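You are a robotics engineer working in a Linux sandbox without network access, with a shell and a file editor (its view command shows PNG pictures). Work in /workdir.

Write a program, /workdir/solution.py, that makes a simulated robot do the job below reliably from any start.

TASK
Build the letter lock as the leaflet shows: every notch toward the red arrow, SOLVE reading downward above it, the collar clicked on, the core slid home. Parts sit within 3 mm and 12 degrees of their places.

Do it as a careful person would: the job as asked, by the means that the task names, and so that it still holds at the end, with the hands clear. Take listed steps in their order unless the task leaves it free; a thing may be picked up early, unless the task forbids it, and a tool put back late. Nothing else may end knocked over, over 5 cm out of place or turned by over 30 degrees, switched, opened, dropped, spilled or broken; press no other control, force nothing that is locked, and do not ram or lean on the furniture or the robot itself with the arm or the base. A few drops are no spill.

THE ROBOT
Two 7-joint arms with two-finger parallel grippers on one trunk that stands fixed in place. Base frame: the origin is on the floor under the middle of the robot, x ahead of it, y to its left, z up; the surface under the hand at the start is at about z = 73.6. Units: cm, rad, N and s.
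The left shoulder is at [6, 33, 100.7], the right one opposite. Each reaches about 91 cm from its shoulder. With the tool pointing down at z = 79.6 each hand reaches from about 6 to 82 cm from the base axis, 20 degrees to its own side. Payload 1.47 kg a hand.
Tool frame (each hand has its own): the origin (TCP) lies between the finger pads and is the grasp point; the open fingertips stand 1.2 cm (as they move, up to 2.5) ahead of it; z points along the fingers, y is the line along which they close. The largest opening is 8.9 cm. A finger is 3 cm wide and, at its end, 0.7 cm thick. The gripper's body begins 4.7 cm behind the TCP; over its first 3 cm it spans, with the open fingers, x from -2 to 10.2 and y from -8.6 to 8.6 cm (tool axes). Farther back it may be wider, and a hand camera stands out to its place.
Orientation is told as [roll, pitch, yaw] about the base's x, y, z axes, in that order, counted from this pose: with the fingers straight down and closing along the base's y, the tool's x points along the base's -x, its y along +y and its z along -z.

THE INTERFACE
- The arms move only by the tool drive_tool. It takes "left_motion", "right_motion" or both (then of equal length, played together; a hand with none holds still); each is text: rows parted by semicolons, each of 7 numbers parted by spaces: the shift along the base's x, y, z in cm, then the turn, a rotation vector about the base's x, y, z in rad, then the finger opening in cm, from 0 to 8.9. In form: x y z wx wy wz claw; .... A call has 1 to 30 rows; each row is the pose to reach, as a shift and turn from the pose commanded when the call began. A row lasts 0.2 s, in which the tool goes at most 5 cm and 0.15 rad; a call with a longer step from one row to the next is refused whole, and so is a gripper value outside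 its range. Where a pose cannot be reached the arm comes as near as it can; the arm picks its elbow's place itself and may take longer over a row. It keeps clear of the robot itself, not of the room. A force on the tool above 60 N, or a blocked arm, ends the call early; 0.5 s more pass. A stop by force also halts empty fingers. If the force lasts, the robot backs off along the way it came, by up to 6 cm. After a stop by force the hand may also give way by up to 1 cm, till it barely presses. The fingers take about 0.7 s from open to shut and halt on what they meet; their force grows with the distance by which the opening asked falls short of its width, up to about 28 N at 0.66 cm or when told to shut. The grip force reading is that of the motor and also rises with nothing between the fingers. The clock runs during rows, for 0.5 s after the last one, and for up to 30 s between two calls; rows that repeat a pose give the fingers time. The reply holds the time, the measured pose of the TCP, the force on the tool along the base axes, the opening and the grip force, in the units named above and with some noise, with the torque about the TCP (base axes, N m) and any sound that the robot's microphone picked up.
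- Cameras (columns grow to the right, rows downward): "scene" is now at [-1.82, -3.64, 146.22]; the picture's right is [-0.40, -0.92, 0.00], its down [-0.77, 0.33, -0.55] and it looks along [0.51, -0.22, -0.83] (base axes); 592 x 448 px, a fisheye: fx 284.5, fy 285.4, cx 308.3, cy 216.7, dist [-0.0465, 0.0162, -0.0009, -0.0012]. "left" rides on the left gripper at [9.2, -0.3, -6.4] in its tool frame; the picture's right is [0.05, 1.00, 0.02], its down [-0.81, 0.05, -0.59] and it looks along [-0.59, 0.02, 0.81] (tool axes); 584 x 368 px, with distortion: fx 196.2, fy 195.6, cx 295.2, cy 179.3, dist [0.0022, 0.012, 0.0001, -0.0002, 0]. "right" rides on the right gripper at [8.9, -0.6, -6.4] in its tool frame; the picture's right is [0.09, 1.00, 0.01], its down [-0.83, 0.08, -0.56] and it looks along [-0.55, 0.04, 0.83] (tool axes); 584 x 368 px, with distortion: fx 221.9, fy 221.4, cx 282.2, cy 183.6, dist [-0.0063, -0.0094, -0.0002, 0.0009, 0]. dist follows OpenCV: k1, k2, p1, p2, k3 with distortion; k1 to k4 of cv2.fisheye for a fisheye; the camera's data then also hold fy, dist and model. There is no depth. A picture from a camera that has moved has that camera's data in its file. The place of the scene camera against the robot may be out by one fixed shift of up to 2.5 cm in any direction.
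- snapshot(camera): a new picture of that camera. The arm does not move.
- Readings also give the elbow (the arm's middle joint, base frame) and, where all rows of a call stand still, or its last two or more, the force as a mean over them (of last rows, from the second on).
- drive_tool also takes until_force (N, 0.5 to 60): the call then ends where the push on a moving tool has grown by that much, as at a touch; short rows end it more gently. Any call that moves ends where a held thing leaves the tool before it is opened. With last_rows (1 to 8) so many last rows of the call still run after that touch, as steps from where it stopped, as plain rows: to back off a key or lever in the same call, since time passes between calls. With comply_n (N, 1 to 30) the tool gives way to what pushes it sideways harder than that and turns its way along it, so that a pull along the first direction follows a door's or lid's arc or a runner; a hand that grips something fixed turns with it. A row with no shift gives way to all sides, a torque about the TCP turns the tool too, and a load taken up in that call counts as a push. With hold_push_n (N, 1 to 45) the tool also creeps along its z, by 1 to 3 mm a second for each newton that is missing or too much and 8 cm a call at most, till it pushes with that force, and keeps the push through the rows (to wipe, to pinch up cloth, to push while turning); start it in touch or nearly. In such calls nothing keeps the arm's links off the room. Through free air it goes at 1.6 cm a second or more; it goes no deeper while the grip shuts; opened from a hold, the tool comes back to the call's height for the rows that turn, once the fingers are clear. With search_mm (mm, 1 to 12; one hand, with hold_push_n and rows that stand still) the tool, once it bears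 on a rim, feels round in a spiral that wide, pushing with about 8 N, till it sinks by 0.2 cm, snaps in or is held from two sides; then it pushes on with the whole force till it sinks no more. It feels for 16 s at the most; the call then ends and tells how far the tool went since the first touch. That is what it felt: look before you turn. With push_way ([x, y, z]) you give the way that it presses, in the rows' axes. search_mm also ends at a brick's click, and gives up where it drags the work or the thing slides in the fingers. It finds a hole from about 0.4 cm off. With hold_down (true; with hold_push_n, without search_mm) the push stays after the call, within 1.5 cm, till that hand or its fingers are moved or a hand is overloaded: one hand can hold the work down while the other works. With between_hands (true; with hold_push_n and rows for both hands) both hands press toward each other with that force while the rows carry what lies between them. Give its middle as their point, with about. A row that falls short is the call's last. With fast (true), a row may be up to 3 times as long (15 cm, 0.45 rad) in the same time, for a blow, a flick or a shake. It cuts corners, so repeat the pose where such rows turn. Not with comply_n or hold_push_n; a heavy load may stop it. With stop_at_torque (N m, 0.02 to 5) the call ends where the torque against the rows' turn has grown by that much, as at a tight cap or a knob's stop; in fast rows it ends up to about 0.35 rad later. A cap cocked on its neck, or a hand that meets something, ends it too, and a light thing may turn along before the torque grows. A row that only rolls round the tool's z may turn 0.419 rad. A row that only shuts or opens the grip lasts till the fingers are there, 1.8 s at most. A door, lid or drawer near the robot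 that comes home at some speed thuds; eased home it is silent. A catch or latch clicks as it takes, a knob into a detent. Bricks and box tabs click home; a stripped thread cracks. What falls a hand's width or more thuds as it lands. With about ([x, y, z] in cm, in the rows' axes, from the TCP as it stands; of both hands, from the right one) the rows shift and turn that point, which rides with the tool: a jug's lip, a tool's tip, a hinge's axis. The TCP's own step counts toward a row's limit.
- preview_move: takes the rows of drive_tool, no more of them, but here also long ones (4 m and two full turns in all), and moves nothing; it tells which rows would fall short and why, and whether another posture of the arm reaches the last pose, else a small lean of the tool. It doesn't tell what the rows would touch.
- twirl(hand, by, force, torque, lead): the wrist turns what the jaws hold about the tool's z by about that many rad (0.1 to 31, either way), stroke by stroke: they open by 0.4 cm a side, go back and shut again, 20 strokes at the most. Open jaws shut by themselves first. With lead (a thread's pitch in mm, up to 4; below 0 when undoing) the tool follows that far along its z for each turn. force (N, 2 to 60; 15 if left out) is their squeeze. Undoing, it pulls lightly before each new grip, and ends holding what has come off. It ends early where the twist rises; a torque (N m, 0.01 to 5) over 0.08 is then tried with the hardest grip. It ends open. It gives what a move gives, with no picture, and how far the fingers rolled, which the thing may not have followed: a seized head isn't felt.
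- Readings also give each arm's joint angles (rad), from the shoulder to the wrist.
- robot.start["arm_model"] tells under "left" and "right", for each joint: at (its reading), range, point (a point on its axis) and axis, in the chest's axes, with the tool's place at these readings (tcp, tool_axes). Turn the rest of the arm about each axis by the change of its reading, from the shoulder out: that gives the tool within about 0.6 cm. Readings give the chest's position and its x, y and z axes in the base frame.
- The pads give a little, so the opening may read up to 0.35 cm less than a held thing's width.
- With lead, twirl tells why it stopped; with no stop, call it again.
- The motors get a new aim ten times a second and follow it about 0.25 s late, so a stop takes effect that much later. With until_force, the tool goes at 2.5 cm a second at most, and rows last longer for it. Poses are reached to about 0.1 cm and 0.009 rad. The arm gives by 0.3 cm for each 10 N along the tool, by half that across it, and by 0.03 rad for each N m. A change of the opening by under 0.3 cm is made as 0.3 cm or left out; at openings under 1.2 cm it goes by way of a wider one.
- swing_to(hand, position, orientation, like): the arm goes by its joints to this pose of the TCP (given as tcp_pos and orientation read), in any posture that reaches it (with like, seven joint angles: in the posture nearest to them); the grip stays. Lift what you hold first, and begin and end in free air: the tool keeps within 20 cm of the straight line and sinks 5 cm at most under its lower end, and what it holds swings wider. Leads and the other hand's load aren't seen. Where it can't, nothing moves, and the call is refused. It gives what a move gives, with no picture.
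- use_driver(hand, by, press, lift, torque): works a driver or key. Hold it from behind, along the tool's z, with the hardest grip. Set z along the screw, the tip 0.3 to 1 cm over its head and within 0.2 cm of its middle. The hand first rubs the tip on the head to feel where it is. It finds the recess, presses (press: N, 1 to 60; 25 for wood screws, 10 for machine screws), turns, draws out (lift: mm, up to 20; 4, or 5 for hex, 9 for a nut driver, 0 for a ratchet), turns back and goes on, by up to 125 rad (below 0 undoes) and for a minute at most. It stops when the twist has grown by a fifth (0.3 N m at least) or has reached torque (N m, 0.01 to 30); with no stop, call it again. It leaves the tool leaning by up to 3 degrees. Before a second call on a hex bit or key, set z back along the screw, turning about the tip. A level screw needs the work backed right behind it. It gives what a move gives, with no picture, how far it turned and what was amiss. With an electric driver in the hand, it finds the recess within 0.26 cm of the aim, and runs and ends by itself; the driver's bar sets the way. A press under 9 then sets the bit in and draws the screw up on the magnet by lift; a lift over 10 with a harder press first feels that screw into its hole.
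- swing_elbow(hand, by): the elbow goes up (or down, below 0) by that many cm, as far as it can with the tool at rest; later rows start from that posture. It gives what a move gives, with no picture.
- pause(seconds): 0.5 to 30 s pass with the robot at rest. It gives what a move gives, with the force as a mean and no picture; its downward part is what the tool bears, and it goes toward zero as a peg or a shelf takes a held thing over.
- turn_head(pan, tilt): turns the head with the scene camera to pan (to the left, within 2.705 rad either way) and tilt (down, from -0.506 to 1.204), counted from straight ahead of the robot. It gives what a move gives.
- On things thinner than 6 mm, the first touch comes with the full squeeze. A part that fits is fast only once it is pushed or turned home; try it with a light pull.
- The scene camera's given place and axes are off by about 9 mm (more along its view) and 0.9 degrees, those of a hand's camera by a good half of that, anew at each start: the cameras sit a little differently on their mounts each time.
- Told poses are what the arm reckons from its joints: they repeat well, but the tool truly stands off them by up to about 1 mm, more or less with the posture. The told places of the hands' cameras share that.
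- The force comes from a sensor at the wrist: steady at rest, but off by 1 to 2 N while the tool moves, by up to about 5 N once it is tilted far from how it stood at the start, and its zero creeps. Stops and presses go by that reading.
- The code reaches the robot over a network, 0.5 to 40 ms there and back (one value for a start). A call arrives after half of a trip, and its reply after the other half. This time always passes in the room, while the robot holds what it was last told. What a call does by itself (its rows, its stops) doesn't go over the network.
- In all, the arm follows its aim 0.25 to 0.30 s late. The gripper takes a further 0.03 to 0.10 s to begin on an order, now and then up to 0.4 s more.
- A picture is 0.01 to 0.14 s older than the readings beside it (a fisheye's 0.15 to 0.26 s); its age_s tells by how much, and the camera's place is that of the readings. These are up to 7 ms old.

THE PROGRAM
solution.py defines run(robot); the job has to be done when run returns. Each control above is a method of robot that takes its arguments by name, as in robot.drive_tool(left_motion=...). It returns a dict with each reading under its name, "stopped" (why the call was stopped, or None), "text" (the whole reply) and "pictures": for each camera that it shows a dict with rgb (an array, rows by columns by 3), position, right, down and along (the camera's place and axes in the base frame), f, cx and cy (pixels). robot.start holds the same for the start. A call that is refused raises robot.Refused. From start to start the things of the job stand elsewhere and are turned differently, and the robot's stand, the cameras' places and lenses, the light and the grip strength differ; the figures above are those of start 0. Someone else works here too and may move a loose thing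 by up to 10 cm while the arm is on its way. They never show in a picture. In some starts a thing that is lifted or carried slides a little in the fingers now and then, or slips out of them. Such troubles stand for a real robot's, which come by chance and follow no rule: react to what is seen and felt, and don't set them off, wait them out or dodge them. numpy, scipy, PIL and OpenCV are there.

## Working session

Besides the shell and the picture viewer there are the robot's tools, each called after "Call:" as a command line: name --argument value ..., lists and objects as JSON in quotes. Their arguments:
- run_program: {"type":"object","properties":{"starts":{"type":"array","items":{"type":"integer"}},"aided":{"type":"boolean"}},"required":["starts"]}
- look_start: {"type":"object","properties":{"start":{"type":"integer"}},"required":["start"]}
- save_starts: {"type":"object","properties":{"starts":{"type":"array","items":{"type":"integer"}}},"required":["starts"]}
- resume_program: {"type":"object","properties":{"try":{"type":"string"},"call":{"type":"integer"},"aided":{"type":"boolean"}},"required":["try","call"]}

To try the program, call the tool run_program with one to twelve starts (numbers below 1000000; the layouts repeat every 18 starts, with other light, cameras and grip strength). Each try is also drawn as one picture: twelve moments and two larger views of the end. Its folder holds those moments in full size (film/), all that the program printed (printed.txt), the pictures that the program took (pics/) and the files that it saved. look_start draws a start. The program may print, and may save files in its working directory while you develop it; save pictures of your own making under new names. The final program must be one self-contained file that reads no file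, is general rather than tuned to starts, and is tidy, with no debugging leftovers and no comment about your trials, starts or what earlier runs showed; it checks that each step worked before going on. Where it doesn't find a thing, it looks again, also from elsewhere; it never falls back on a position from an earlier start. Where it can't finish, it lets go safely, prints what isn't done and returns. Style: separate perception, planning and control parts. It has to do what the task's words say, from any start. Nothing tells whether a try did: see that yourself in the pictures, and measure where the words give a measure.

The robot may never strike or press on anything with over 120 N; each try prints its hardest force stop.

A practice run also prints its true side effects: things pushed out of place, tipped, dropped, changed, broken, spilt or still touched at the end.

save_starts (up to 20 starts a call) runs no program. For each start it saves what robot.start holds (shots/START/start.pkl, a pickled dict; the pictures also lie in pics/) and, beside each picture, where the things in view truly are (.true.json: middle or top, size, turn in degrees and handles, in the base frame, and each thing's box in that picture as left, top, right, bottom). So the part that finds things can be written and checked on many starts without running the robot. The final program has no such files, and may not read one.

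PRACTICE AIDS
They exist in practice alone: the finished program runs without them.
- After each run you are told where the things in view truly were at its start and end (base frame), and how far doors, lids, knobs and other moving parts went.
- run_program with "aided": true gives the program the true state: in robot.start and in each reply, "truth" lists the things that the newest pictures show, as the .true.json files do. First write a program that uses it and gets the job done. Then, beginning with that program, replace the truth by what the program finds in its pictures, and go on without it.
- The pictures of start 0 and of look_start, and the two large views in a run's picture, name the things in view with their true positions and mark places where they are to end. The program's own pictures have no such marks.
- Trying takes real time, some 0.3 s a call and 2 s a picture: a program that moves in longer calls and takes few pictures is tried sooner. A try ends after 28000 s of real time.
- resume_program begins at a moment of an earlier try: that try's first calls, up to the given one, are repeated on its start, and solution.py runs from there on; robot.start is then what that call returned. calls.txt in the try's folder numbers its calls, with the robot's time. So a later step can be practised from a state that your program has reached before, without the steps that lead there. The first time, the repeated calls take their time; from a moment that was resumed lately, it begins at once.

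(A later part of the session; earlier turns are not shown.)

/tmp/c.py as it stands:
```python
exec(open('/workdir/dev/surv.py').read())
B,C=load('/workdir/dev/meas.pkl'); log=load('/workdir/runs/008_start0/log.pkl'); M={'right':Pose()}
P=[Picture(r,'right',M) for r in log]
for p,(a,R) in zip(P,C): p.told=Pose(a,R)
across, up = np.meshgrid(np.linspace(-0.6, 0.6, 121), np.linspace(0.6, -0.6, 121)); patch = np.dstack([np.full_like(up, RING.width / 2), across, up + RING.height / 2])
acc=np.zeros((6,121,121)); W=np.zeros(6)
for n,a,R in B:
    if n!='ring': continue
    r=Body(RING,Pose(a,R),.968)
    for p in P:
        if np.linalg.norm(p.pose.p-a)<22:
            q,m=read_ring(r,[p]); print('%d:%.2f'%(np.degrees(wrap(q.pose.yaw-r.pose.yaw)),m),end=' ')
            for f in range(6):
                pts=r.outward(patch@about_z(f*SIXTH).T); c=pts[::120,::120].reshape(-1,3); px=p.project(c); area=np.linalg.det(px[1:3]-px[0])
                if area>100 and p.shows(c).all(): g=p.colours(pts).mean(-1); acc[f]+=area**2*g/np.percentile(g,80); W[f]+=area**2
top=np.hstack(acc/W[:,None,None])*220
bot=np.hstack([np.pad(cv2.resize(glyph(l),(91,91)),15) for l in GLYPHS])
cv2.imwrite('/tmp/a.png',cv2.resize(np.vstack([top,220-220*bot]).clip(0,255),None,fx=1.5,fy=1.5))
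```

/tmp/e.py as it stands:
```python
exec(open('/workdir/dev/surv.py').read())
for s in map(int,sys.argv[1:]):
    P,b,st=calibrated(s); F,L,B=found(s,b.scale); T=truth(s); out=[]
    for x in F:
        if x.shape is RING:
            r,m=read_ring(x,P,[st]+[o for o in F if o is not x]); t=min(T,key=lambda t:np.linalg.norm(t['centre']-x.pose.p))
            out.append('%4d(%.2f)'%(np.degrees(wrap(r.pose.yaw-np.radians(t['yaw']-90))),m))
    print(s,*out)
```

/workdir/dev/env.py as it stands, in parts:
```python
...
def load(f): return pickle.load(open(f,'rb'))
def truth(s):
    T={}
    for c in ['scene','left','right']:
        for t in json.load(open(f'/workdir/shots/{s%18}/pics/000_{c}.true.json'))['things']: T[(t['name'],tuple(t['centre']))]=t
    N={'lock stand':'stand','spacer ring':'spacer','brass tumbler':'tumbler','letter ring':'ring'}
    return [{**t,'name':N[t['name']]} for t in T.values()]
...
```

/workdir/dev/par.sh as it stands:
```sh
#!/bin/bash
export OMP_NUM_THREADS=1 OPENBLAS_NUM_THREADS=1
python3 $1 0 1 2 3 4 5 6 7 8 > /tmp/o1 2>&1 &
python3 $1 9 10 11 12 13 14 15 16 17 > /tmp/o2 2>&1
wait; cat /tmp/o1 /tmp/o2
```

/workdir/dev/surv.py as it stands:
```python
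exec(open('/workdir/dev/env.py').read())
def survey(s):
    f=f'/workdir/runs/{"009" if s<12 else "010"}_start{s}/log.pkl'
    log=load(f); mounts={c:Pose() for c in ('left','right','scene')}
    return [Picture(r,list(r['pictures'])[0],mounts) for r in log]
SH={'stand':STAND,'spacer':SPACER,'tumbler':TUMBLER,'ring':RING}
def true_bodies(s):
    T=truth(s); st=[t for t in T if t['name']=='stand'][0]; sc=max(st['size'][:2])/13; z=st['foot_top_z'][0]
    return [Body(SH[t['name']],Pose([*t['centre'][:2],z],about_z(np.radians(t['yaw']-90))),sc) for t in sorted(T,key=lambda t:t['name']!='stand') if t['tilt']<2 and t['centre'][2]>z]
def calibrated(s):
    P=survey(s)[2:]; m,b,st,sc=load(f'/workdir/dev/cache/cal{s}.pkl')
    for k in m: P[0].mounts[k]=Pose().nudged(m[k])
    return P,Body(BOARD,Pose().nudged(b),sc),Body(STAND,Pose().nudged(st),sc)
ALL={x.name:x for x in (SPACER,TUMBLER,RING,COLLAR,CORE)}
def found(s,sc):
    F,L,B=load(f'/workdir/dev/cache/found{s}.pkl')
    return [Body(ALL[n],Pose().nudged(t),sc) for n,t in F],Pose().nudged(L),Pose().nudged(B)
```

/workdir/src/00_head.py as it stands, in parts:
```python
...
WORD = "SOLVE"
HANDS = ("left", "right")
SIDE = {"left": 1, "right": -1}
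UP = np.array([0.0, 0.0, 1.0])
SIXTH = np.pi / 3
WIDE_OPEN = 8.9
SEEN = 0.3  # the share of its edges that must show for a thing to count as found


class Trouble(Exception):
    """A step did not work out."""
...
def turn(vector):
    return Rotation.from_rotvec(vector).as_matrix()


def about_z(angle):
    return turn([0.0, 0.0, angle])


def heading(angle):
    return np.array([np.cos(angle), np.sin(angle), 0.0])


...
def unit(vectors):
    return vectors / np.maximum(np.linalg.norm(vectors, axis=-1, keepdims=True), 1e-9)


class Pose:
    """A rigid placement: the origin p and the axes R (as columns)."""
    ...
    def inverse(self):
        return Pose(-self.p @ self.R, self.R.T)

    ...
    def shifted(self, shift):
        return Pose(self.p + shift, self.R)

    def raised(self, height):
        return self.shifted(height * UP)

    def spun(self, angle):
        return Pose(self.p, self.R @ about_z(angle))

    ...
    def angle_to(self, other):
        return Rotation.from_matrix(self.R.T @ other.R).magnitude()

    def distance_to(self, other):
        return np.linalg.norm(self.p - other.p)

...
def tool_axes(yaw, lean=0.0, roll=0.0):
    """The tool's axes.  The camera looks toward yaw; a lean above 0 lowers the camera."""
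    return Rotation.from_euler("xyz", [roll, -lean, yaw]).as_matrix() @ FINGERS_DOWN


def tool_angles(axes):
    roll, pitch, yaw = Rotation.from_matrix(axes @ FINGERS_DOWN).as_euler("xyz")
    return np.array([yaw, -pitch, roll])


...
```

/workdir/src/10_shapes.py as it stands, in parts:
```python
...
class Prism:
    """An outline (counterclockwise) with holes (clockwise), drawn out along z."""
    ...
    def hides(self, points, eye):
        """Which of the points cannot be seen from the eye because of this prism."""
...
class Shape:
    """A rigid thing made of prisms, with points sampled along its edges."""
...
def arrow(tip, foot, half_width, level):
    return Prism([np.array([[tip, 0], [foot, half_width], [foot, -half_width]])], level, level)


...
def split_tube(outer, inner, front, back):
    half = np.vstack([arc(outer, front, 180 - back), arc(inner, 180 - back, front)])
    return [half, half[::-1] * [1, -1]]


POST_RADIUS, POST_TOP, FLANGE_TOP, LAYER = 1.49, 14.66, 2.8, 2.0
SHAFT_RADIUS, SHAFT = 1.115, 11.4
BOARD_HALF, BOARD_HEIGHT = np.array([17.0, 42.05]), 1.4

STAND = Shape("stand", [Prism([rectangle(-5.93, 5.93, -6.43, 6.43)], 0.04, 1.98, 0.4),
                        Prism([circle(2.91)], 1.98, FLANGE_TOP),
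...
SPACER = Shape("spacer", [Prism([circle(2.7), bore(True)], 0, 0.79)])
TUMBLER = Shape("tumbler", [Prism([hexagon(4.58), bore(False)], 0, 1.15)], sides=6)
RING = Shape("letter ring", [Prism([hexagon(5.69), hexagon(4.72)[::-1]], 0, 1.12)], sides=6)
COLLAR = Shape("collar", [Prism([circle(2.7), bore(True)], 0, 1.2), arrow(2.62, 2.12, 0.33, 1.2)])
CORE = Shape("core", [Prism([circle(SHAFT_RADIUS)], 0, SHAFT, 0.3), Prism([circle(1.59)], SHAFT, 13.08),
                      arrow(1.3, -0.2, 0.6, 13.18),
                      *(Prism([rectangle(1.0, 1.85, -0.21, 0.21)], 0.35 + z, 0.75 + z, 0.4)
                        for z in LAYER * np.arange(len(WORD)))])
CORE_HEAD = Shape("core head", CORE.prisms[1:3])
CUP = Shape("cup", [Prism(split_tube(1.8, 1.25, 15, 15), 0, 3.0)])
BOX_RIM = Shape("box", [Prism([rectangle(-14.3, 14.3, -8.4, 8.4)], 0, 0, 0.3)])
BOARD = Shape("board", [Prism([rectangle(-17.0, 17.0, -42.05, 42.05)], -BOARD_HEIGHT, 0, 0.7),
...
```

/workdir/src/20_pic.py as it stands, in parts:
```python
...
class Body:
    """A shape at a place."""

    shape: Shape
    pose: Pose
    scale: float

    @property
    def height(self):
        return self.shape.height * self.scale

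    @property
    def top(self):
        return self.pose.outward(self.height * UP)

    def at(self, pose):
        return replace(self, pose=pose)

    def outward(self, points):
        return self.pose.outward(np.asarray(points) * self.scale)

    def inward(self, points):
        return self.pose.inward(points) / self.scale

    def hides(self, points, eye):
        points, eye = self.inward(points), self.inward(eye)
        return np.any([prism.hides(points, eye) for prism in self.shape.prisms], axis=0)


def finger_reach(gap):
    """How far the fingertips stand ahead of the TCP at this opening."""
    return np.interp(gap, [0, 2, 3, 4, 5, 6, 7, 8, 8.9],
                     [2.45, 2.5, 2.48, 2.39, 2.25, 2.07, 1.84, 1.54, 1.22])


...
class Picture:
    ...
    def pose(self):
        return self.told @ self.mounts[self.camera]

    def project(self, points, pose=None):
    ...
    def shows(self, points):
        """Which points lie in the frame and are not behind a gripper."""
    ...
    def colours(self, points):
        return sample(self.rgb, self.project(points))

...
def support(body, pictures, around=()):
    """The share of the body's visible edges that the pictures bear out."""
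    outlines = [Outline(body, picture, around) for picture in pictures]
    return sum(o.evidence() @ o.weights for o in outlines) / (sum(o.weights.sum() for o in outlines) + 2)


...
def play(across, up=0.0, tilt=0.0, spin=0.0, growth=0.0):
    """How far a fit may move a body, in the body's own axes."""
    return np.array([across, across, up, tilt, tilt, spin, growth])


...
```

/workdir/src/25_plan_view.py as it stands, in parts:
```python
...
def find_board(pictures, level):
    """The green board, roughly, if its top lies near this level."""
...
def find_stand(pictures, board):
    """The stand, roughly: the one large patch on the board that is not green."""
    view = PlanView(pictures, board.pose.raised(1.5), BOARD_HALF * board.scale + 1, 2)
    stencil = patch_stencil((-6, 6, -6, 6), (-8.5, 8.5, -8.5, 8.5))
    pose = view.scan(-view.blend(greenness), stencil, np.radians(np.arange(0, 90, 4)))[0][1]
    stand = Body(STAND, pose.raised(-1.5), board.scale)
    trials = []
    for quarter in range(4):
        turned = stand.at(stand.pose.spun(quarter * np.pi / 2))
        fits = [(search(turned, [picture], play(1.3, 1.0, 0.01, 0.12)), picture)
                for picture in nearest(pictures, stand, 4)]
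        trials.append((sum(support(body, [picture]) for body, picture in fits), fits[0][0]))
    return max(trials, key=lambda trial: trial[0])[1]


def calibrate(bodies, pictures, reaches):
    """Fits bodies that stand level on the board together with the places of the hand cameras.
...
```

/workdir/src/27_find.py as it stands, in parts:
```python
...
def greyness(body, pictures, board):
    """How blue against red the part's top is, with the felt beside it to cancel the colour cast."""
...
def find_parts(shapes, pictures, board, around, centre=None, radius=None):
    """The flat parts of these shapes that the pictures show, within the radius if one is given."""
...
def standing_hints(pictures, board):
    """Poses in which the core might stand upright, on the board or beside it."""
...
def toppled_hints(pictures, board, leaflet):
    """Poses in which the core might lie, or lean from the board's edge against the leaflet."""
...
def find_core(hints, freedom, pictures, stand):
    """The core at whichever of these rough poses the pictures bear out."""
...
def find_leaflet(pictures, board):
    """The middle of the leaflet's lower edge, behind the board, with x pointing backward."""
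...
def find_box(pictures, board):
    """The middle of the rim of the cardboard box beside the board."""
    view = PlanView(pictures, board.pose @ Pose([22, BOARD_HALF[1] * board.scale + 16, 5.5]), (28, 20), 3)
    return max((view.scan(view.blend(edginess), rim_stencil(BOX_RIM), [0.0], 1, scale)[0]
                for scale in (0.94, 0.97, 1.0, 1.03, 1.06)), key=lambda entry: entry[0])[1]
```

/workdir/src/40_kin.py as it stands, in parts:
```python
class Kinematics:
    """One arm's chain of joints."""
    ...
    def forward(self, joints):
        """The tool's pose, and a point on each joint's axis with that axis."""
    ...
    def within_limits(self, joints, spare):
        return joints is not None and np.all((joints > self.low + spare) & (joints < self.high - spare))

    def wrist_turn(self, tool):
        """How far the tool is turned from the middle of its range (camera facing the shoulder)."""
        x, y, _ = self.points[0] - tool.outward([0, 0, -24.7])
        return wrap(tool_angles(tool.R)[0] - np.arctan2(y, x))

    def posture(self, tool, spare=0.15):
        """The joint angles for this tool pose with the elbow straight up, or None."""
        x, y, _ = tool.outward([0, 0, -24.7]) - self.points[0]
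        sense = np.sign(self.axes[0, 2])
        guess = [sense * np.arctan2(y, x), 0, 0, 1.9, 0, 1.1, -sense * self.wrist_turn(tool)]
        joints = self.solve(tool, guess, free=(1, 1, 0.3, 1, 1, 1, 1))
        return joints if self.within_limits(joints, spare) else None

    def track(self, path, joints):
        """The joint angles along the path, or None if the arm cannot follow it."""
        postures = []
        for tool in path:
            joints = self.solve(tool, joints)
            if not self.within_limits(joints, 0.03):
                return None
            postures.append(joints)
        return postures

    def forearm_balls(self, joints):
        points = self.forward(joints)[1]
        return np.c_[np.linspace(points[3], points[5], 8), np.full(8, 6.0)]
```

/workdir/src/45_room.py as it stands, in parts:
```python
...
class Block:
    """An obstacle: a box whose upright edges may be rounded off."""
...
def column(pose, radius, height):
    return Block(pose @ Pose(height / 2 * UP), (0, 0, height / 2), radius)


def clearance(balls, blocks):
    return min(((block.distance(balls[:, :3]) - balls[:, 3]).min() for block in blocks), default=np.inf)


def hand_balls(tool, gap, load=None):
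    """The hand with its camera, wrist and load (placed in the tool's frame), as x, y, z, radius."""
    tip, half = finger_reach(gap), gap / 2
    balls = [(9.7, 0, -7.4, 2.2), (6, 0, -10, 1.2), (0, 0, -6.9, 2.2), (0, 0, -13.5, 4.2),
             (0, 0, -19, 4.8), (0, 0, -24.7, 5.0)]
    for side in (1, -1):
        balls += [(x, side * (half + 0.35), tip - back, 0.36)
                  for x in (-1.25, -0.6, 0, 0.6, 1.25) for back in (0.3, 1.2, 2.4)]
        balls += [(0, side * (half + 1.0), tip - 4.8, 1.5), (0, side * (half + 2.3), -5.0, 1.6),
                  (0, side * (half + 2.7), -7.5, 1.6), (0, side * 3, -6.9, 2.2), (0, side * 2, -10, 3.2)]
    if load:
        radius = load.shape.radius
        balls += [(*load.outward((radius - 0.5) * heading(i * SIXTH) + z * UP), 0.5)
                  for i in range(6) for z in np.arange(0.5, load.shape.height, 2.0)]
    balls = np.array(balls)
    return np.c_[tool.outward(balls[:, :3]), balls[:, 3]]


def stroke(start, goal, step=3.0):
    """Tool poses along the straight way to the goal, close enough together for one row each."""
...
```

View /tmp/a.png

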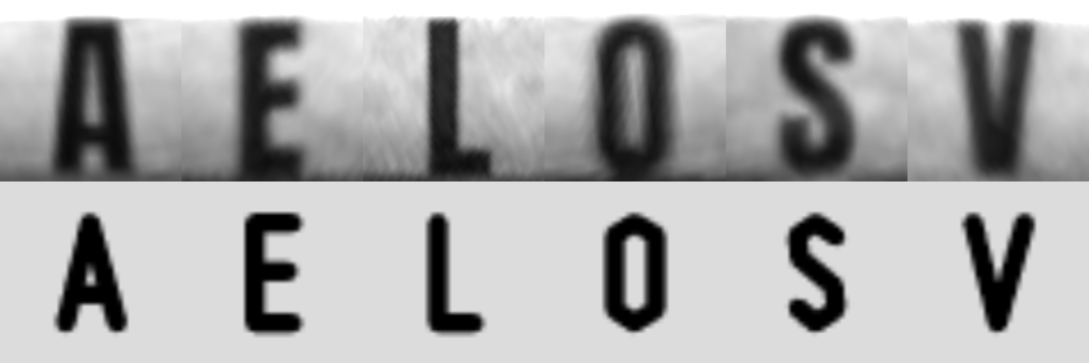

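```bash
cd /workdir && cat > src/28_letters.py <<'EOF'
# The letters as pen strokes (0.1 mm), in their order round a ring: counterclockwise from its x.
GLYPHS = {"A": [[(-17, -46), (-8, 43), (8, 43), (17, -46)], [(-12, -24), (12, -24)]],
          "E": [[(12, 43), (-12, 43), (-12, -43), (12, -43)], [(-12, 2), (10, 2)]],
          "L": [[(-8, 45), (-8, -43), (14, -43)]],
          "O": [[(0, 43), (-14, 35), (-14, -35), (0, -43), (14, -35), (14, 35), (0, 43)]],
          "S": [[(14, 28), (11, 41), (-9, 42), (-14, 20), (14, -12), (13, -40), (-10, -42), (-15, -24)]],
          "V": [[(-16, 46), (-6, -43), (6, -43), (16, 46)]]}


def glyph(letter):
    """The letter's ink on the middle of a ring's face."""
    strokes = [np.int32(line) * np.int32([1, -1]) + 60 for line in GLYPHS[letter]]
    ink = cv2.polylines(np.zeros((121, 121), np.float32), strokes, False, 1, 18)
    return cv2.resize(ink, (40, 40), interpolation=cv2.INTER_AREA)


def letter_scores(ring, picture, around=()):
    """For each face of the ring, how well it looks like each letter; larger views count more."""
    across, up = np.meshgrid(np.linspace(-0.585, 0.585, 40), np.linspace(0.465, -0.465, 32))
    patch = np.dstack([np.full_like(up, RING.width / 2), across, up + RING.height / 2])
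    scores = np.zeros((6, 6))
    for face in range(6):
        points = ring.outward(patch @ about_z(face * SIXTH).T)
        corners = points[::31, ::39].reshape(-1, 3)
        sides = picture.project(corners[1:3]) - picture.project(corners[0])
        area = np.linalg.det(sides)
        if area < 15 or not picture.shows(corners).all() or any(b.hides(corners, picture.pose.p).any() for b in around):
            continue
        blur_down, blur_across = 25 * np.linalg.norm(sides, axis=1) / area
        grey = picture.colours(points).mean(-1)
        ink = 1 - grey / (grey[:, [0, 2, -3, -1]].mean(1, keepdims=True) + 1)
        for i, letter in enumerate(GLYPHS):
            model = cv2.GaussianBlur(glyph(letter), (0, 0), blur_across, sigmaY=blur_down,
                                     borderType=cv2.BORDER_CONSTANT)[4:-4, 2:-2]
            scores[face, i] = area / 50 * cv2.matchTemplate(ink, model, cv2.TM_CCOEFF_NORMED).max()
    return scores


def read_ring(ring, pictures, around=()):
    """The ring with its x turned to the first letter, and how clear that reading is."""
    scores = sum(letter_scores(ring, picture, around) for picture in pictures)
    totals = np.array([np.trace(np.roll(scores, -face, axis=0)) for face in range(6)])
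    return ring.at(ring.pose.spun(totals.argmax() * SIXTH)), np.diff(np.sort(totals))[-1]


EOF
python3 /tmp/c.py 2>/dev/null; echo; dev/par.sh /tmp/e.py
```

```text
0:0.00 0:0.00 0:0.11 0:0.40 0:0.27 0:0.08 0:0.64 0:1.95 0:2.10 0:1.52 0:0.00 0:0.00 0:0.00 0:0.11 0:0.46 0:1.20 0:0.00 0:0.27 0:0.31 0:4.04 0:0.00 0:0.00 0:0.00 0:0.00 0:0.52 0:0.56 0:0.49 0:0.00 0:2.29 0:0.47 0:1.91 0:0.00 0:0.00 0:0.09 0:0.42 0:0.13 0:0.86 0:0.00 0:0.18 0:0.00 
0    0(0.02)    0(0.01)  179(0.01)    0(0.01)    0(0.07)
1    0(0.01)  120(0.02) -120(0.04)    0(0.19)    0(0.09)
2    0(0.00)    0(0.05)    0(0.13)    0(0.02)    0(0.09)
3    0(0.04)   60(0.00)    0(0.03)    0(0.13)    0(0.04)
4    0(0.13)    0(0.25)    0(0.01)    0(0.03)    0(0.07)
5    0(0.03)  120(0.00)    0(0.02)    0(0.02)    0(0.10)
6    0(0.04)    0(0.04)    0(0.36)    0(0.02)  179(0.02)
7    0(0.00)  120(0.07)    0(0.04)    0(0.07)    0(0.03)
8    0(0.01)    0(0.03)    0(0.02)  119(0.00)    0(0.10)
9    0(0.11)    0(0.14)    0(0.01)    0(0.01)    0(0.15)
10    0(0.01)    0(0.07)    0(0.01)    0(0.00)    0(0.03)
11  179(0.01)   60(0.00)    0(0.07)    0(0.02) -179(0.08)
12    0(0.02)    0(0.05)  -59(0.00)    0(0.10)    0(0.13)
13    0(0.14)    0(0.00)  -59(0.00)    0(0.09)    0(0.40)
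14 -119(0.04)   59(0.00) -119(0.00)    0(0.01) -120(0.01)
15    0(0.03)  179(0.01)    0(0.20)    0(0.05)    0(0.09)
16    0(0.00)    0(0.02)    0(0.01)  120(0.03)    0(0.01)
17    0(0.01)    0(0.02)    0(0.02)    0(0.00)    0(0.08)
```

```bash
cd /workdir && cat > src/30_bench.py <<'EOF'
@dataclass
class Bench:
    """What is known about the things on the table."""

    board: Body
    stand: Body
    leaflet: Pose
    box: Pose
    loose: list = field(default_factory=list)
    mounted: list = field(default_factory=list)  # placed in the stand's frame

    @property
    def scale(self):
        return self.board.scale

    @property
    def lock(self):
        """The stand and everything on it."""
        return [self.stand, *(part.at(self.stand.pose @ part.pose) for part in self.mounted)]

    def lying(self, *shapes):
        return [part for part in self.loose if part.shape in shapes]

    def hiding(self, part):
        """The things that are tall enough to hide this part."""
        return [self.stand, *(self.lying(CORE) if part is not CORE else [])]


def find_bench(pictures, level):
    """Finds the fixed things and the stand, and calibrates the hand cameras on them."""
    board = find_board(pictures, level)
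    if not board:
        raise Trouble("the board is not to be seen")
    stand = find_stand(pictures, board)
    board, stand = calibrate([board, stand], pictures, (8, 4, 2, 1))
    if min(support(body, pictures) for body in (board, stand)) < SEEN:
        raise Trouble("the stand is not to be seen")
    return Bench(board, stand, find_leaflet(pictures, board), find_box(pictures, board))


def find_any_core(pictures, bench):
    return (find_core(standing_hints(pictures, bench.board), play(0.15), pictures, bench.stand)
            or find_core(toppled_hints(pictures, bench.board, bench.leaflet), play(0.8, 0.5, 0.1), pictures, bench.stand))


def find_loose(pictures, bench):
    """All the parts that lie about.  Of the round ones, the greyest is the collar."""
    cores = [core for core in [find_any_core(pictures, bench)] if core]
    around = [bench.stand, *cores]
    parts = find_parts([SPACER, TUMBLER, RING, COLLAR], pictures, bench.board, around)
    discs = sorted((part for part in parts if not part.shape.sides), key=lambda part: greyness(part, pictures, bench.board))
    return [*cores, *(part for part in parts if part.shape is TUMBLER),
            *(read_ring(part, pictures, around)[0] for part in parts if part.shape is RING),
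            *(replace(part, shape=COLLAR if part is discs[-1] else SPACER) for part in discs)]


# ======================================================================================
# Planning
# ======================================================================================

@dataclass
class Step:
    """One part's place: the height of its underside on the stand, and its turn against the arrow."""

    name: str
    shape: Shape
    level: float
    spin: float = 0.0

    def pose(self, stand, level):
        return stand.pose @ Pose(level * stand.scale * UP, about_z(self.spin))


def leaflet_steps():
    steps = []
    for layer, letter in enumerate(reversed(WORD)):
        level = FLANGE_TOP + layer * LAYER
        steps += [Step(f"spacer {layer + 1}", SPACER, level),
                  Step(f"tumbler {layer + 1}", TUMBLER, level + SPACER.height),
                  Step(f"ring {letter}", RING, level + SPACER.height, -SIXTH * list(GLYPHS).index(letter))]
    return [*steps, Step("collar", COLLAR, FLANGE_TOP + len(WORD) * LAYER), Step("core", CORE, POST_TOP - SHAFT)]


EOF
python3 - <<'EOF'
f='/workdir/src/25_plan_view.py'; s=open(f).read()
s=s.replace('''    return max(trials, key=lambda trial: trial[0])[1]
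''','''    pose = max(trials, key=lambda trial: trial[0])[1].pose
    return stand.at(Pose([*pose.p[:2], board.pose.p[2]], about_z(pose.yaw)))
''')
open(f,'w').write(s)
f='/workdir/src/45_room.py'; s=open(f).read()
s=s.replace('''(0, side * 2, -10, 3.2)]''','''(0, side * 2, -10, 3.2),
                  (side * 1.7, 0, -5.0, 0.35)]''')
s=s.replace('''        radius = load.shape.radius
''','''        radius = load.shape.radius
''')
open(f,'w').write(s)
EOF
cat > src/50_planner.py <<'EOF'
ABOVE_POST = POST_TOP + 3.5
HOVER, TIP_GAP, SPREAD = 4.5, 0.15, 1.3


def bench_blocks(bench, without=None):
    """Everything on the table but the post, each with some room to spare."""
    board, scale = bench.board, bench.scale
    blocks = [Block(board.pose.raised(-BOARD_HEIGHT * scale - 10), (200, 200, 10)),
              Block(board.pose.raised(-5), (*BOARD_HALF * scale, 5)),
              Block(board.pose @ Pose([0, -BOARD_HALF[1] * scale - 39, 0]), (200, 20, 200)),
              Block(bench.leaflet @ Pose(R=turn([0, 0.49, 0])) @ Pose([6, 0, 15]), (6.2, 21.7, 16)),
              Block(bench.box, (15.5, 10, 2)), Block(bench.box, (11, 8, 6)),
              Block(bench.stand.pose, (6.0 * scale, 6.5 * scale, 2.0 * scale)),
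              column(board.pose @ Pose(CUP_PLACE * scale), 2.0, 3.2)]
    for part in bench.loose:
        if part is not without:
            spare = 0.8 if part.shape is CORE else 0.1
            blocks.append(column(part.pose, part.shape.radius * scale + spare, part.height + spare))
    return blocks


def post_blocks(bench):
    top = max([FLANGE_TOP, *(part.top[2] for part in bench.mounted)])
    return [column(bench.stand.pose, POST_RADIUS * bench.scale, POST_TOP * bench.scale),
            column(bench.stand.pose, RING.radius * bench.scale, top)]


def grip_styles(shape):
    """Leans of the tool against the part, each with how far the lowest fingertip corner is off its middle."""
    if shape is CORE:
        return [(0.0, 1.5), *((lean, 0.9) for lean in (0.25, -0.25, 0.5, -0.5, 0.8, -0.8))]
    if shape.sides:
        return [(0.0, 1.5), (0.25, 1.3), (-0.25, 1.3), (-0.45, 0.9), (0.54, 1.3)]
    return [(0.0, 1.5), *((lean, 0.5) for lean in (0.2, -0.2, 0.4, -0.4))]


def grip(part, yaw, lean, offset):
    """The tool's pose in the part's frame."""
    axes, side = tool_axes(yaw, lean), 1 if lean >= 0 else -1
    lowest = SHAFT * part.scale - 0.1 if part.shape is CORE else TIP_GAP
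    return Pose(lowest * UP - side * offset * heading(yaw) - axes @ [side * 1.5, 0, finger_reach(part.width)], axes)


def release_level(part, held_by, level):
    """How far down the post, toward this level, the hand can take the part without meeting the post."""
    balls = hand_balls(held_by, WIDE_OPEN)
    while part.shape is not CORE and clearance(
            balls, [column(Pose(), POST_RADIUS * part.scale, (POST_TOP - level) * part.scale)]) < 0.25:
        level += 0.1
    return level


def hover_pose(part, held_by):
    tool = part.pose @ held_by
    return tool.shifted(HOVER * (-tool.R[:, 2] if part.shape is CORE else part.pose.R[:, 2]))


@dataclass
class Pick:
    """Which hand takes which part how, and where it lays it down if it cannot mount it that way."""

    part: Body
    hand: str
    held_by: Pose
    stopover: Pose = None


class Planner:
    """Finds grips and routes that are in reach and clear of everything."""

    def __init__(self, arms, bench):
        self.arms, self.bench = arms, bench

    def blocks(self, hand, without=None):
        other = self.arms[HANDS[hand == HANDS[0]]]
        balls = [*other.chain.forearm_balls(other.joints)[::2], *((*other.pose.outward([0, 0, z]), 10) for z in (-6, -20))]
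        return [*bench_blocks(self.bench, without), *(Block(Pose(ball[:3]), (0, 0, ball[3]), ball[3]) for ball in balls)]

    def trunk(self):
        return [Block(Pose(arm.chain.points[1]).raised(-12), (0, 0, 19), 8) for arm in self.arms.values()]

    def room(self, hand, postures, gap, blocks, load=None):
        """The least clearance of hand and forearm in each of these postures."""
        chain = self.arms[hand].chain
        return np.array([min(clearance(hand_balls(tool, gap, load), blocks + self.trunk()),
                             clearance(chain.forearm_balls(joints), blocks)) for tool, joints in postures])

    def can_work(self, hand, first, last, gap, blocks):
        """Whether the hand can come to the first pose from above and go straight on to the last."""
        chain, path = self.arms[hand].chain, [first, *stroke(first, last)]
        if any(clearance(hand_balls(tool, gap), blocks) < 0 for tool in path[::-1]) or chain.posture(last) is None:
            return False
        for gate in self.gates(hand, first, gap):
            joints, whole = chain.posture(gate), stroke(gate, first) + path
            postures = joints is not None and chain.track(whole, joints, 0.1)
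            if postures and self.room(hand, zip(whole, postures), gap, blocks).min() >= 0:
                return True
        return False

    def strain(self, hand, tool):
        """How awkward a pose is for the arm: stretched, cramped, or with the wrist wound up."""
        chain = self.arms[hand].chain
        reach = np.linalg.norm(tool.outward([0, 0, -24.7]) - chain.points[1])
        return (max(reach - 52, 34 - reach, 0) / 12) ** 2 + (chain.wrist_turn(tool) / 2.7) ** 6 + 2 * (1 + tool.R[2, 2])

    def holds(self, part):
        for hand, yaw, (lean, offset) in product(HANDS, np.linspace(0, 2 * np.pi, part.shape.sides or 24, endpoint=False),
                                                 grip_styles(part.shape)):
            yield Pick(part, hand, grip(part, yaw, lean, offset)), lean

    def can_pick(self, pick, spare):
        """spare is the room that the camera and the gripper's body should have."""
        blocks, gap = self.blocks(pick.hand, pick.part) + post_blocks(self.bench), pick.part.width + SPREAD
        tool = pick.part.pose @ pick.held_by
        balls = hand_balls(tool, gap)
        return (clearance(balls[balls[:, 3] > 1], blocks) >= spare
                and self.can_work(pick.hand, hover_pose(pick.part, pick.held_by), tool, gap, blocks))

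    def can_mount(self, pick, step):
        level = release_level(pick.part, pick.held_by, step.level)
        first, last = (step.pose(self.bench.stand, z) @ pick.held_by for z in (ABOVE_POST, level))
        return ((step.shape is not RING or level == step.level)
                and self.can_work(pick.hand, first, last, pick.part.width + SPREAD, self.blocks(pick.hand, pick.part)))

    def direct_pick(self, parts, step):
        """The easiest way to take one of the parts and mount it in one go, or None."""
        options, slides = [], {}
        for pick, lean in (hold for part in parts for hold in self.holds(part)):
            if lean not in slides:
                slides[lean] = release_level(pick.part, pick.held_by, step.level) - step.level
            tools = [pose @ pick.held_by for pose in (pick.part.pose, step.pose(self.bench.stand, POST_TOP))]
            options.append((sum(self.strain(pick.hand, tool) for tool in tools) + 2 * abs(lean) + 0.6 * slides[lean], pick))
        options = [pick for cost, pick in sorted(options, key=lambda option: option[0]) if cost < 15]
        return next((pick for spare in (1.0, 0.0) for pick in options
                     if self.can_pick(pick, spare) and self.can_mount(pick, step)), None)

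    def gates(self, hand, tool, gap, load=None):
        """Poses above this one that are high enough to swing to and from."""
        balls = hand_balls(tool, gap, load)
        rise = max(self.bench.stand.top[2] + 3.2 - (balls[:, 2] - balls[:, 3]).min(), 0)
        inward = unit((self.arms[hand].chain.points[0] - tool.p) * [1, 1, 0])
        return [tool.shifted(pull * inward + (rise + more) * UP)
                for pull, more in ((0, 0), (0, 4), (5, 0), (-5, 2), (6, 5), (11, 2), (14, 8))]

    def route(self, hand, goal, load=None):
        """Legs to the goal, each a pose with the posture to swing to, or with None to go straight."""
        arm, blocks = self.arms[hand], self.blocks(hand) + post_blocks(self.bench)
        chain = arm.chain

        def roomy(postures, wanted):
            room = self.room(hand, postures, arm.gap, blocks, load)
            return room.min() >= min(wanted, room[0] - 0.1, room[-1] - 0.1)

        def straight(start, joints, end):
            path = [start, *stroke(start, end, 2.0)]
            postures = joints is not None and chain.track(path, joints)
            return postures[-1] if postures and roomy(zip(path, postures), 1.0) else None

        def can_swing(first, last):
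            postures = np.linspace(first, last, int(np.abs(last - first).sum() / 0.08) + 2)
            path = [chain.forward(joints)[0] for joints in postures]
            places = np.array([tool.p for tool in path])
            astray = np.linalg.norm(places[:, None] - np.linspace(places[0], places[-1], 20), axis=-1).min(1).max()
            return astray < 18 and places[:, 2].min() > places[[0, -1], 2].min() - 4 and roomy(zip(path, postures), 2.5)

        if arm.aim.distance_to(goal) < 6 and arm.aim.angle_to(goal) < 0.4 and straight(arm.aim, arm.joints, goal) is not None:
            return [(goal, None)]
        exits = [(gate, straight(arm.aim, arm.joints, gate)) for gate in self.gates(hand, arm.aim, arm.gap, load)]
        entries = [(gate, chain.posture(gate)) for gate in self.gates(hand, goal, arm.gap, load)]
        exits = [leg for leg in exits if leg[1] is not None]
        entries = [leg for leg in entries if straight(*leg, goal) is not None]
        rest = rest_pose(hand, self.bench.board).raised(load.height if load else 0)
        for between, (i, j) in product(([], [(rest, chain.posture(rest))]), sorted(np.ndindex(len(exits), len(entries)), key=sum)):
            legs = [exits[i], *between, entries[j]]
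            if all(can_swing(first[1], last[1]) for first, last in zip(legs, legs[1:])):
                return [(exits[i][0], None), *legs[1:], (goal, None)]
        raise Trouble(f"there is no free way for the {hand} hand")


def rest_pose(hand, board=None):
    """Where a hand waits: high over its own end of the board."""
    side = SIDE[hand]
    return Pose([31, side * max(35, 40 + side * board.pose.p[1] if board else 0), 106], tool_axes(-side * 1.2))


def survey_legs(chain, hand, board, twist):
    """Poses, with their postures, from which a hand sees its half of the board."""
    legs = []
    for along, way, lean in ((42, -1, -0.35), (24, -1, -0.35), (20, -1, 0.35), (8, -1, -0.2), (2, 1, -0.35), (28, 1, -0.3)):
        axes = tool_axes(board.pose.yaw + SIDE[hand] * way * (np.pi / 2 + twist), lean)
        for back in range(0, 17, 4):
            x, y, _ = board.pose.outward([-back, SIDE[hand] * (along + 15 * twist), 0]) - axes @ CAMERA_PLACE
            tool = Pose([x, y, board.pose.p[2] + 21.6], axes)
            joints = chain.posture(tool)
            if joints is not None and joints[3] > 0.7:
                legs.append((tool, joints))
                break
    return legs


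EOF
python3 - <<'EOF'
f='/workdir/src/10_shapes.py'; s=open(f).read()
s=s.replace('CUP = Shape("cup", [Prism(split_tube(1.8, 1.25, 15, 15), 0, 3.0)])\n','').replace("BOARD_HEIGHT = np.array([17.0, 42.05]), 1.4\n","BOARD_HEIGHT = np.array([17.0, 42.05]), 1.4\nCUP_PLACE = np.array([10.0, -10.5, 0.0])  # the cup that is part of the board\n")
open(f,'w').write(s)
f='/workdir/src/00_head.py'; s=open(f).read()
s=s.replace("WIDE_OPEN = 8.9\n","WIDE_OPEN = 8.9\nCAMERA_PLACE = np.array([8.9, 0.0, -6.2])  # roughly, in the tool's frame\nROUGH_LEVEL = 75.4  # of the board, until the hand cameras have measured it\n")
open(f,'w').write(s)
f='/workdir/src/20_pic.py'; s=open(f).read()
s=s.replace('''    @property
    def top(self):''','''    @property
    def width(self):
        return self.shape.width * self.scale

    @property
    def top(self):''')
open(f,'w').write(s)
f='/workdir/src/40_kin.py'; s=open(f).read()
s=s.replace("def track(self, path, joints):","def track(self, path, joints, spare=0.03):").replace("self.within_limits(joints, 0.03)","self.within_limits(joints, spare)")
open(f,'w').write(s)
EOF
cat > /tmp/f.py <<'EOF'
exec(open('/workdir/dev/surv.py').read())
class FA:
    def __init__(s,start,h,b):
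        s.chain=Kinematics(start,h); s.pose=s.aim=rest_pose(h,b); s.joints=s.chain.posture(s.pose); s.gap=7
    def go(s,route):
        for g,q in route:
            s.joints=q if q is not None else s.chain.track(stroke(s.aim,g),s.joints)[-1]; s.pose=s.aim=g
for s in map(int,sys.argv[1:]):
    P,b,st=calibrated(s); F,L,B=found(s,b.scale); T=truth(s)
    for i,x in enumerate(F):
        if x.shape is RING:
            t=min(T,key=lambda t:np.linalg.norm(t['centre']-x.pose.p)); F[i]=x.at(x.pose.spun(np.radians(t['yaw']-90)-x.pose.yaw))
    D=sorted([x for x in F if x.shape in(SPACER,COLLAR)],key=lambda x:greyness(x,P,b))
    for x in D: x.shape=COLLAR if x is D[-1] else SPACER
    bench=Bench(b,st,L,B,F); start=load(f'/workdir/shots/{s}/start.pkl'); arms={h:FA(start,h,b) for h in HANDS}; pl=Planner(arms,bench); out=[]; t0=time.time(); last=None
    for step in leaflet_steps():
        for h in HANDS: arms[h]=FA(start,h,b)
        pk=pl.direct_pick(bench.lying(step.shape),step)
        if pk is None:
            x=bench.lying(step.shape)[0]; out.append('!!%s%s'%(step.name,x.pose.p.round())); bench.loose.remove(x); continue
        a=arms[pk.hand]; o='%s%d'%(pk.hand[0],round(10*tool_angles(pk.held_by.R)[1]))
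        try:
            r=pl.route(pk.hand,hover_pose(pk.part,pk.held_by)); a.go(r); o+='+'*(len(r)>3)
        except Trouble: o+='?A'
        bench.loose.remove(pk.part)
        try:
            r=pl.route(pk.hand,step.pose(st,ABOVE_POST)@pk.held_by,pk.part.at(pk.held_by.inverse())); a.go(r); o+='*'*(len(r)>3)
        except Trouble: o+='?B'
        bench.mounted.append(pk.part.at(st.pose.inverse()@step.pose(st,step.level))); out.append(o)
    print(s,*out,'%.0fs'%(time.time()-t0))
EOF
python3 -c "
exec(open('/workdir/dev/env.py').read()); k=Kinematics(load('/workdir/shots/0/start.pkl'),'left'); print(k.points,k.low,k.high,[x.width for x in (SPACER,TUMBLER,RING,CORE)])"; dev/par.sh /tmp/f.py
```

```text
[[  5.977  33.002 100.72 ]
 [  5.977  33.002 100.72 ]
 [  6.607  32.663 130.01 ]
 [ 10.968  29.744 129.88 ]
 [ 39.506  10.626 122.59 ]
 [ 39.506  10.626 122.59 ]
 [ 45.817   6.388 112.89 ]] [-3.054 -2.025 -3.054 -0.052 -3.054 -1.658 -3.054] [3.054 2.059 3.054 3.159 3.054 3.107 3.054] [np.float64(5.397225567483715), np.float64(4.58), np.float64(5.690000000000001), np.float64(3.178366167518188)]
0 r0 r5 r5 r0 r-3 r5 r0 r-3 r2 r0 l0 r0 l-4 l-4 r0 r0 r0 8s
1 l0 l5 l5 l0 l0 r5 l0 l0 r-3 l0 l0 r0 l0 l5 r0 r0 l0 8s
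2 l0 l5 r5 r0 l0 r5 r0 l0 r0 l-4 l0 r0 l2 l2 r0 l-4 r0 8s
3 r0 l5 r5 r0 r0 r5 l0 l0 r0 l0 l-3 r0 r2 l2 l0 l0 r0 8s
4 l0 l5 r5 l0 l0 r5 l0 l0 r0 l0 l0 r0 r2 l0 r2 l0 l-3 7s
5 r0 r5 r5 r0 r0 r5 r0 r-2 r-4 r-2 r-2 r0 r-2 l-4 r0 r0 r-2 8s
6 l0 l5 r5 l0 l0 r5 l0 l0 r-3 l0 l0 r0 l2 l-4 r0 r0 l0 8s
7 r0 r5 r5 r0 r0 r5 r0 r0 r0 r-2 r-2 r0 l-4 r0 r-3 r0 r0 8s
8 r0 r5 r5 r-4 r-4 r5 r-4 l-3 r-5 r-4 r-5 r-4 l-4 !!tumbler 5[72. 19. 74.] r-3 r-2 r-2 8s
9 l0 l5 r5 l0 l0 r5 r0 l0 r-4 l0 l0 r0 l-4 l0 r0 r2 r0 8s
10 l0 l5 r5 l0 l0 r5 l0 l0 r0 l0 l0 r0 l0 l-3 r-2 r-2 l-2 8s
11 l0 l5 l5 l0 l0 r5 l0 l0 r0 r0 l0 r0 l2 l-2 r0 l0 l0 7s
12 r0 r5 r5 r0 r0 r5 r0 r0 r-4 l0 l-2 r0 l0 r-2 r0 r0 r0 8s
13 l0 l5 l5 l0 l0 l5 l0 l0 r-4 l0 l0 r-2 r0 l0 l-2 l0 l0 7s
14 l0 l5 r5 l0 l0 r5 r0 r0 l-4 l0 l0 r0 !!spacer 5[76. 15. 76.] l-2 r0 l-4 r0 9s
15 r0 r5 r5 l0 l0 r5 r0 l0 r0 l-2 l0 r0 r-2 l0 r-3 r0 !!core[64.  9. 76.] 8s
16 l0 l5 r5 r0 l0 r5 l-2 l0 r0 r0 l0 r0 l-2 l-4 r0 l0 r0 8s
17 r-2 l5 r5 r-4 l5 r5 r-2 l-5 r-5 r0 l-2 r-3 l-4 l-3 r-2 r-2 r-2 8s
```

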